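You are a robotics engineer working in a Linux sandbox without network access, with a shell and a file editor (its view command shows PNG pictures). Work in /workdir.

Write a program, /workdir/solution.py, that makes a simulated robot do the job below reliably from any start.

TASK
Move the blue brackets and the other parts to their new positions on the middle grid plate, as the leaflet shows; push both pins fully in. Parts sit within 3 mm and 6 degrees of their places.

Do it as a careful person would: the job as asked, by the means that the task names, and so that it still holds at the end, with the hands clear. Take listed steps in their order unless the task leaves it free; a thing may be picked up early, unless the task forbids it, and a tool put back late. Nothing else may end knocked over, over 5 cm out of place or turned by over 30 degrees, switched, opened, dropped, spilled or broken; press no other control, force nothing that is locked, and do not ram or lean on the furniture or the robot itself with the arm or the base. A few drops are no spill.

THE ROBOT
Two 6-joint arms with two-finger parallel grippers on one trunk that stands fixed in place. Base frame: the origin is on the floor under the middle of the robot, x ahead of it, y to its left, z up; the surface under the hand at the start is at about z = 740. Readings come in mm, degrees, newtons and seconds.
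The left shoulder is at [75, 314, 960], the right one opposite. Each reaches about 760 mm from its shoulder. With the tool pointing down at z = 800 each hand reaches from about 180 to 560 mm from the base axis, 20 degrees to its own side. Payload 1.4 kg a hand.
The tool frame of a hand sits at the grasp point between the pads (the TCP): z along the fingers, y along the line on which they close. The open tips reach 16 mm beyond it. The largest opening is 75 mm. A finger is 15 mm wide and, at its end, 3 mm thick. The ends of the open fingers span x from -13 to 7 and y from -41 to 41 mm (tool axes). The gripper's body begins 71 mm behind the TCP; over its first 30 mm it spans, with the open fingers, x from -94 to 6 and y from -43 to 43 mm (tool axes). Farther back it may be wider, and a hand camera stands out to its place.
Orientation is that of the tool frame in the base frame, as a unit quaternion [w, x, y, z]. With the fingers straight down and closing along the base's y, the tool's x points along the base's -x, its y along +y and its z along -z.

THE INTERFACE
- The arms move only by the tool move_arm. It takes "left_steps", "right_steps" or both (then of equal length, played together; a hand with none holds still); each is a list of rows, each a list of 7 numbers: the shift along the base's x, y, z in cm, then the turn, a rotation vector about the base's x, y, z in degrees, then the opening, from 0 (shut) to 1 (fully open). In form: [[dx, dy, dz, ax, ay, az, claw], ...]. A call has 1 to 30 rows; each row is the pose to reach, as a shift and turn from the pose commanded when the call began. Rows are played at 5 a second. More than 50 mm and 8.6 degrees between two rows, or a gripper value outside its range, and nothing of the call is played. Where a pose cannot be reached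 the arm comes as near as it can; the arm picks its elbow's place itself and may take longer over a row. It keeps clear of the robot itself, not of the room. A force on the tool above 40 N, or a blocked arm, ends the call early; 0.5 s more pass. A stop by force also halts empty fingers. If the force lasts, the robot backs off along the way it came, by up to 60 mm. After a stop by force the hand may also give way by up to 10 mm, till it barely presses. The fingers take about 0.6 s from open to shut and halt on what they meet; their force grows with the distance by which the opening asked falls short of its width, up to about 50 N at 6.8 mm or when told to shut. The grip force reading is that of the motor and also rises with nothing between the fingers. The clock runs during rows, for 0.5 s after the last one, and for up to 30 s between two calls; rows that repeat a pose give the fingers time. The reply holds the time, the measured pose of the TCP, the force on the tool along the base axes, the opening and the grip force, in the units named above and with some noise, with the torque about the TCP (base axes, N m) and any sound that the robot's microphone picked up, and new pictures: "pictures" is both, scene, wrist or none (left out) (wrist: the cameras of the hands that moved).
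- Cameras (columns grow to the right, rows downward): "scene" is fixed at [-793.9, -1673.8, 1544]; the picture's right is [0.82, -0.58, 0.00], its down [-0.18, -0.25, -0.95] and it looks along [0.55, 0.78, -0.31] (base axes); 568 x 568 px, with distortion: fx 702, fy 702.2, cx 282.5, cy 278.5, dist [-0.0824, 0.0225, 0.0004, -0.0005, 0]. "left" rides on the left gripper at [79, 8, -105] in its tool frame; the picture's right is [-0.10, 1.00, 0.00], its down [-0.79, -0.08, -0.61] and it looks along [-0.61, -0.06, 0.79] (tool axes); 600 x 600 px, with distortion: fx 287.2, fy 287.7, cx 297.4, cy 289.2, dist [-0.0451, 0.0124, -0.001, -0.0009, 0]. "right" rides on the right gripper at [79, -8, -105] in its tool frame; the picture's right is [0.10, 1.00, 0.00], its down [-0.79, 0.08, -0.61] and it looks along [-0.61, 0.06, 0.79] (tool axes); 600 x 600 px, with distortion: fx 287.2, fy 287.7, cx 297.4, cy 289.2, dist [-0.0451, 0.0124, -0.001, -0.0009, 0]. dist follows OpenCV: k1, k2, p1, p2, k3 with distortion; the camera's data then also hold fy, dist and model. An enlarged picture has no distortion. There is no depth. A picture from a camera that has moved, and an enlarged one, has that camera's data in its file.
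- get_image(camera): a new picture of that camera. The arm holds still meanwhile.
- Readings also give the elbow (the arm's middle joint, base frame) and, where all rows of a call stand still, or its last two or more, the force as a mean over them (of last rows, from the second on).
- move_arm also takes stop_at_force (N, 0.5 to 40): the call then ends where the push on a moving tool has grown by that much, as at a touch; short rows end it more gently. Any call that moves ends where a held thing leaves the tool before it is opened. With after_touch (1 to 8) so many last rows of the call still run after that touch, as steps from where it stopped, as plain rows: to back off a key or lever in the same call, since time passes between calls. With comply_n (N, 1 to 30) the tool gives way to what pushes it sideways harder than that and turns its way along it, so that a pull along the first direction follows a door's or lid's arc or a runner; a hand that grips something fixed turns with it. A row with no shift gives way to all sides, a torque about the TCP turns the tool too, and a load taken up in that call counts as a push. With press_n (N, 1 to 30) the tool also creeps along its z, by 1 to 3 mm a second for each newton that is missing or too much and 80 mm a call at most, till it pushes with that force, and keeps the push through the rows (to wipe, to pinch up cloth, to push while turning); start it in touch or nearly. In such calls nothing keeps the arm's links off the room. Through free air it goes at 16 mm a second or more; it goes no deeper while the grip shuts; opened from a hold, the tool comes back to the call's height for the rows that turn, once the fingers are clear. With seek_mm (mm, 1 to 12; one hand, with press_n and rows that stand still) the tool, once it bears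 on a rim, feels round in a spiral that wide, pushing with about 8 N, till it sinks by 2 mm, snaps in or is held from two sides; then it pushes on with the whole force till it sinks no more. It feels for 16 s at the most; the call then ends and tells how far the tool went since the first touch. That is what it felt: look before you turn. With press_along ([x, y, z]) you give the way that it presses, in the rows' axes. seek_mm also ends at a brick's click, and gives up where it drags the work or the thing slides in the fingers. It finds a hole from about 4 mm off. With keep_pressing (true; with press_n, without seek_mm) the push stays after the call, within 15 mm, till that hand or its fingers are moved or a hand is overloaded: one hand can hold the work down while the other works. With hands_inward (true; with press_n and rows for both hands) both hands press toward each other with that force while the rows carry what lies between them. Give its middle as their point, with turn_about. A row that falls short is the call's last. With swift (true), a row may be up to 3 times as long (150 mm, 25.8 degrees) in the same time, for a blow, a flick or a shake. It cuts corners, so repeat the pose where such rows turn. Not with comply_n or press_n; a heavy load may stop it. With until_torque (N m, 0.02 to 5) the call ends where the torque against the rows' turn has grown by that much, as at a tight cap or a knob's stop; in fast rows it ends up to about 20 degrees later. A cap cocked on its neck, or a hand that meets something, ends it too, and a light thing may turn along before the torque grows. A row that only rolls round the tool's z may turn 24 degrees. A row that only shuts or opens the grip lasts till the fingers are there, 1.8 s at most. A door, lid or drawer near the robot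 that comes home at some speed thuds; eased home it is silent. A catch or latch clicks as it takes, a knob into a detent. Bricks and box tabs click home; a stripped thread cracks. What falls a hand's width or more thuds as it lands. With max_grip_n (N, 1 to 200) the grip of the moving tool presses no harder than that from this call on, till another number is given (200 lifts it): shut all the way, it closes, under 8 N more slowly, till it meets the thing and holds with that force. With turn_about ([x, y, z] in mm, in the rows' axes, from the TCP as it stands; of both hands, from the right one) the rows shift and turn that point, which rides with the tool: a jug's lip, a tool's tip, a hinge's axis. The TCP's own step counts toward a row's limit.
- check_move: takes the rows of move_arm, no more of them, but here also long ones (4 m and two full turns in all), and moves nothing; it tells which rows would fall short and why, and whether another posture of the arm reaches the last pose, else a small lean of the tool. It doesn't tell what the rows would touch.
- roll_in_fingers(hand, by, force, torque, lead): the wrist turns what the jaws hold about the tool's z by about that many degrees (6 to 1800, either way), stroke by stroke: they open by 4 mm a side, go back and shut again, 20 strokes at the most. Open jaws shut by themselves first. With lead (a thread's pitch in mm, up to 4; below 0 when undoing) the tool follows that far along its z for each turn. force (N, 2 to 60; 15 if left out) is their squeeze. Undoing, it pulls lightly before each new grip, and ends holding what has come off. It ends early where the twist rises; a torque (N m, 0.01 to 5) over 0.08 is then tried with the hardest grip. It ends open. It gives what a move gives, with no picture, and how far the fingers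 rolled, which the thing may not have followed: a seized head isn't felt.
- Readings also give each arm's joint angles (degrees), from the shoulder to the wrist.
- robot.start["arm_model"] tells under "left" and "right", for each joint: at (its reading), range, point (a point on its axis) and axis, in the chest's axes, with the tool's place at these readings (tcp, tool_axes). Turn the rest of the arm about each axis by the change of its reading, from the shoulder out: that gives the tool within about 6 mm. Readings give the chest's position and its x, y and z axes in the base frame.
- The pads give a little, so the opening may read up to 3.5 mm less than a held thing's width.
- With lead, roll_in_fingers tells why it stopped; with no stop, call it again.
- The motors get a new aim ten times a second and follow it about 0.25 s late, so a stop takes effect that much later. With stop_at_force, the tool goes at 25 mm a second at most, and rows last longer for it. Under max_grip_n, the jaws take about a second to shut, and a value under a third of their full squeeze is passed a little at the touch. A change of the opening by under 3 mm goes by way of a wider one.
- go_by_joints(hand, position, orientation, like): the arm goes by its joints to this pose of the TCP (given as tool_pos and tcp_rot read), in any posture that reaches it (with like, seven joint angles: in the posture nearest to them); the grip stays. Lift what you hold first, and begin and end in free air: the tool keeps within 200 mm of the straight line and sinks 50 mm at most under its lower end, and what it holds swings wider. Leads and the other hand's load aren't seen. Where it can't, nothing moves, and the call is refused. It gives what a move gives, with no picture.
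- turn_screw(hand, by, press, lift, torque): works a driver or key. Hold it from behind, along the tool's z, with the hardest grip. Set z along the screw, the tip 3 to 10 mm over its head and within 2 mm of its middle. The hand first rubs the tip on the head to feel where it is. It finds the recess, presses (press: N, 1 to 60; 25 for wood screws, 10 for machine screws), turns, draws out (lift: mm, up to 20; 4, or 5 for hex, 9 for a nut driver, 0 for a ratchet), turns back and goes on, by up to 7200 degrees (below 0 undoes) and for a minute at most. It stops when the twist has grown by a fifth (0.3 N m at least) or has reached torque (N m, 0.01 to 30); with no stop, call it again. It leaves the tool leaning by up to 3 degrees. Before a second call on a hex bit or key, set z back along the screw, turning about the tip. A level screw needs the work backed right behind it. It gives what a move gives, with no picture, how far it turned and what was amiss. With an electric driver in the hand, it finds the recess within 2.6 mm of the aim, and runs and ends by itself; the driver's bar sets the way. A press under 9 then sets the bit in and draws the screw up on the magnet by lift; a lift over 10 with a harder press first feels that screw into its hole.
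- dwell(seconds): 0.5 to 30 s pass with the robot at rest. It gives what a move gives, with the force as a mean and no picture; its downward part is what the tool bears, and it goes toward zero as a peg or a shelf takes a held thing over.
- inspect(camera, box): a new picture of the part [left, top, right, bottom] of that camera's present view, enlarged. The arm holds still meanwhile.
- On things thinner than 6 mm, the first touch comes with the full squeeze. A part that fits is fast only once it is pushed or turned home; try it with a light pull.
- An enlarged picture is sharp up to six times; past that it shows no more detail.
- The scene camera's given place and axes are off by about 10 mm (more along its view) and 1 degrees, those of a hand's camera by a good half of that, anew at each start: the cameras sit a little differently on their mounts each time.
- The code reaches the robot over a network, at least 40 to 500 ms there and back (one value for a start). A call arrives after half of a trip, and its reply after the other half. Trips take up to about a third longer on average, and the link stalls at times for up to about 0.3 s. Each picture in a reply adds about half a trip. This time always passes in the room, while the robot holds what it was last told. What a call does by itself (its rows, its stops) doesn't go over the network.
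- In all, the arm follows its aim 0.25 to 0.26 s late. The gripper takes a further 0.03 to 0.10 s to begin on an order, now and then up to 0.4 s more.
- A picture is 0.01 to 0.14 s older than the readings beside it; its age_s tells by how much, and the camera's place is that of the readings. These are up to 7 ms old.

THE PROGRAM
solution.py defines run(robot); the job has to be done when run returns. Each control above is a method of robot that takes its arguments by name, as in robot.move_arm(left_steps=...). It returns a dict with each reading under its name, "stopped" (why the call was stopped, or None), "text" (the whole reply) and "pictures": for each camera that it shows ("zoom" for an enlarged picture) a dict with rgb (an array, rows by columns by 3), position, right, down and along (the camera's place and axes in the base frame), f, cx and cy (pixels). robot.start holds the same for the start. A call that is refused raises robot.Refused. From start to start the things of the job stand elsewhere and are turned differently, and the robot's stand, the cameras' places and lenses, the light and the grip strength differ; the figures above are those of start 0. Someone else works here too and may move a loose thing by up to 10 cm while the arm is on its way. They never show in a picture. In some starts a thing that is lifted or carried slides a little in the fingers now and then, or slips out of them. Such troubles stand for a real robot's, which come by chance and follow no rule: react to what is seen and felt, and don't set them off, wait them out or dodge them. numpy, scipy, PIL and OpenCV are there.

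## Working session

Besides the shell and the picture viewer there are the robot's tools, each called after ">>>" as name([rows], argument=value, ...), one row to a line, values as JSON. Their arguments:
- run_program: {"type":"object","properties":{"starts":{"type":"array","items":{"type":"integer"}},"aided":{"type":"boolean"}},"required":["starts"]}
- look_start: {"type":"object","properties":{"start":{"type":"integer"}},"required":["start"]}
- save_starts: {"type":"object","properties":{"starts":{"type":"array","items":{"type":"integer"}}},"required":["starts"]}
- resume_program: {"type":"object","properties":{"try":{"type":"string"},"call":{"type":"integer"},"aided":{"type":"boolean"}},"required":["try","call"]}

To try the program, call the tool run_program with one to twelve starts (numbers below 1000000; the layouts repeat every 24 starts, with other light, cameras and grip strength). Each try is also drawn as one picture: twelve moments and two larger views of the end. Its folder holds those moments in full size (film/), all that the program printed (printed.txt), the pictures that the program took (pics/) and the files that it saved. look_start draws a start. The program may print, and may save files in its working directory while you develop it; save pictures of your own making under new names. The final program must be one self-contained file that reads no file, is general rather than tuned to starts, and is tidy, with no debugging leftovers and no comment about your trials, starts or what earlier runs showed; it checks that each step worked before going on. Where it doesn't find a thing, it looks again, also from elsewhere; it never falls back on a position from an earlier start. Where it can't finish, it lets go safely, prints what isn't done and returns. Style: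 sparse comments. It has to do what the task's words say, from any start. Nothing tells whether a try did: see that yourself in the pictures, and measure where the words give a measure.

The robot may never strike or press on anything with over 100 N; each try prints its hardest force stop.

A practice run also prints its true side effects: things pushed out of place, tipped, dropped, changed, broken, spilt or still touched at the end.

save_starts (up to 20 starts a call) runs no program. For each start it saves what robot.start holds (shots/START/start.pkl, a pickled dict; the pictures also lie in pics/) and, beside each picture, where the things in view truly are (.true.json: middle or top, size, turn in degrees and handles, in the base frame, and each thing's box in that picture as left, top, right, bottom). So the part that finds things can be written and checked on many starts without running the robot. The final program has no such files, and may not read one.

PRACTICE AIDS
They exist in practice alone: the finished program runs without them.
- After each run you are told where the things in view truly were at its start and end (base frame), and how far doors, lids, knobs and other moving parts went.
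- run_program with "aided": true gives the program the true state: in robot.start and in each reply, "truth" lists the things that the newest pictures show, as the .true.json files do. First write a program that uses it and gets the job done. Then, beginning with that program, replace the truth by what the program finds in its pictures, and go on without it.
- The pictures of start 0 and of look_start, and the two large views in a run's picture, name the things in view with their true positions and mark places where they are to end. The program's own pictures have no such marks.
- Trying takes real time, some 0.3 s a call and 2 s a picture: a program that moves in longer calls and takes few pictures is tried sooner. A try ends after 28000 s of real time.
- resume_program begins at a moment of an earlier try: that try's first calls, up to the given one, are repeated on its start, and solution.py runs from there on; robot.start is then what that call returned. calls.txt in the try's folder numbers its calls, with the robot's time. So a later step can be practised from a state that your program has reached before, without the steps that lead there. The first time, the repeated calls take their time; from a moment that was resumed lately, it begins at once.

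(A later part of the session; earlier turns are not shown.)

View /workdir/runs/035_start232/film.png

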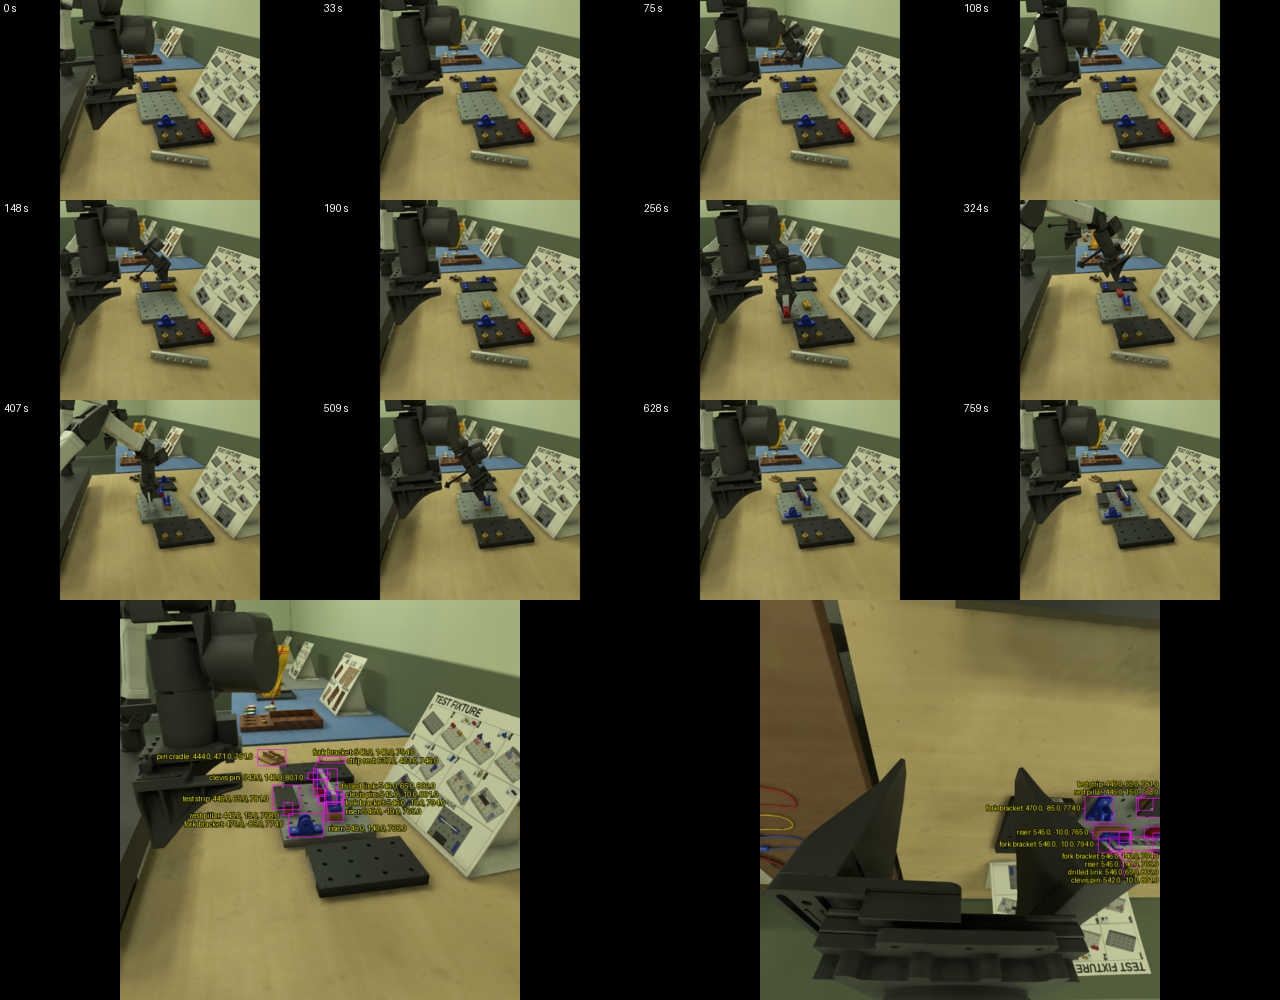

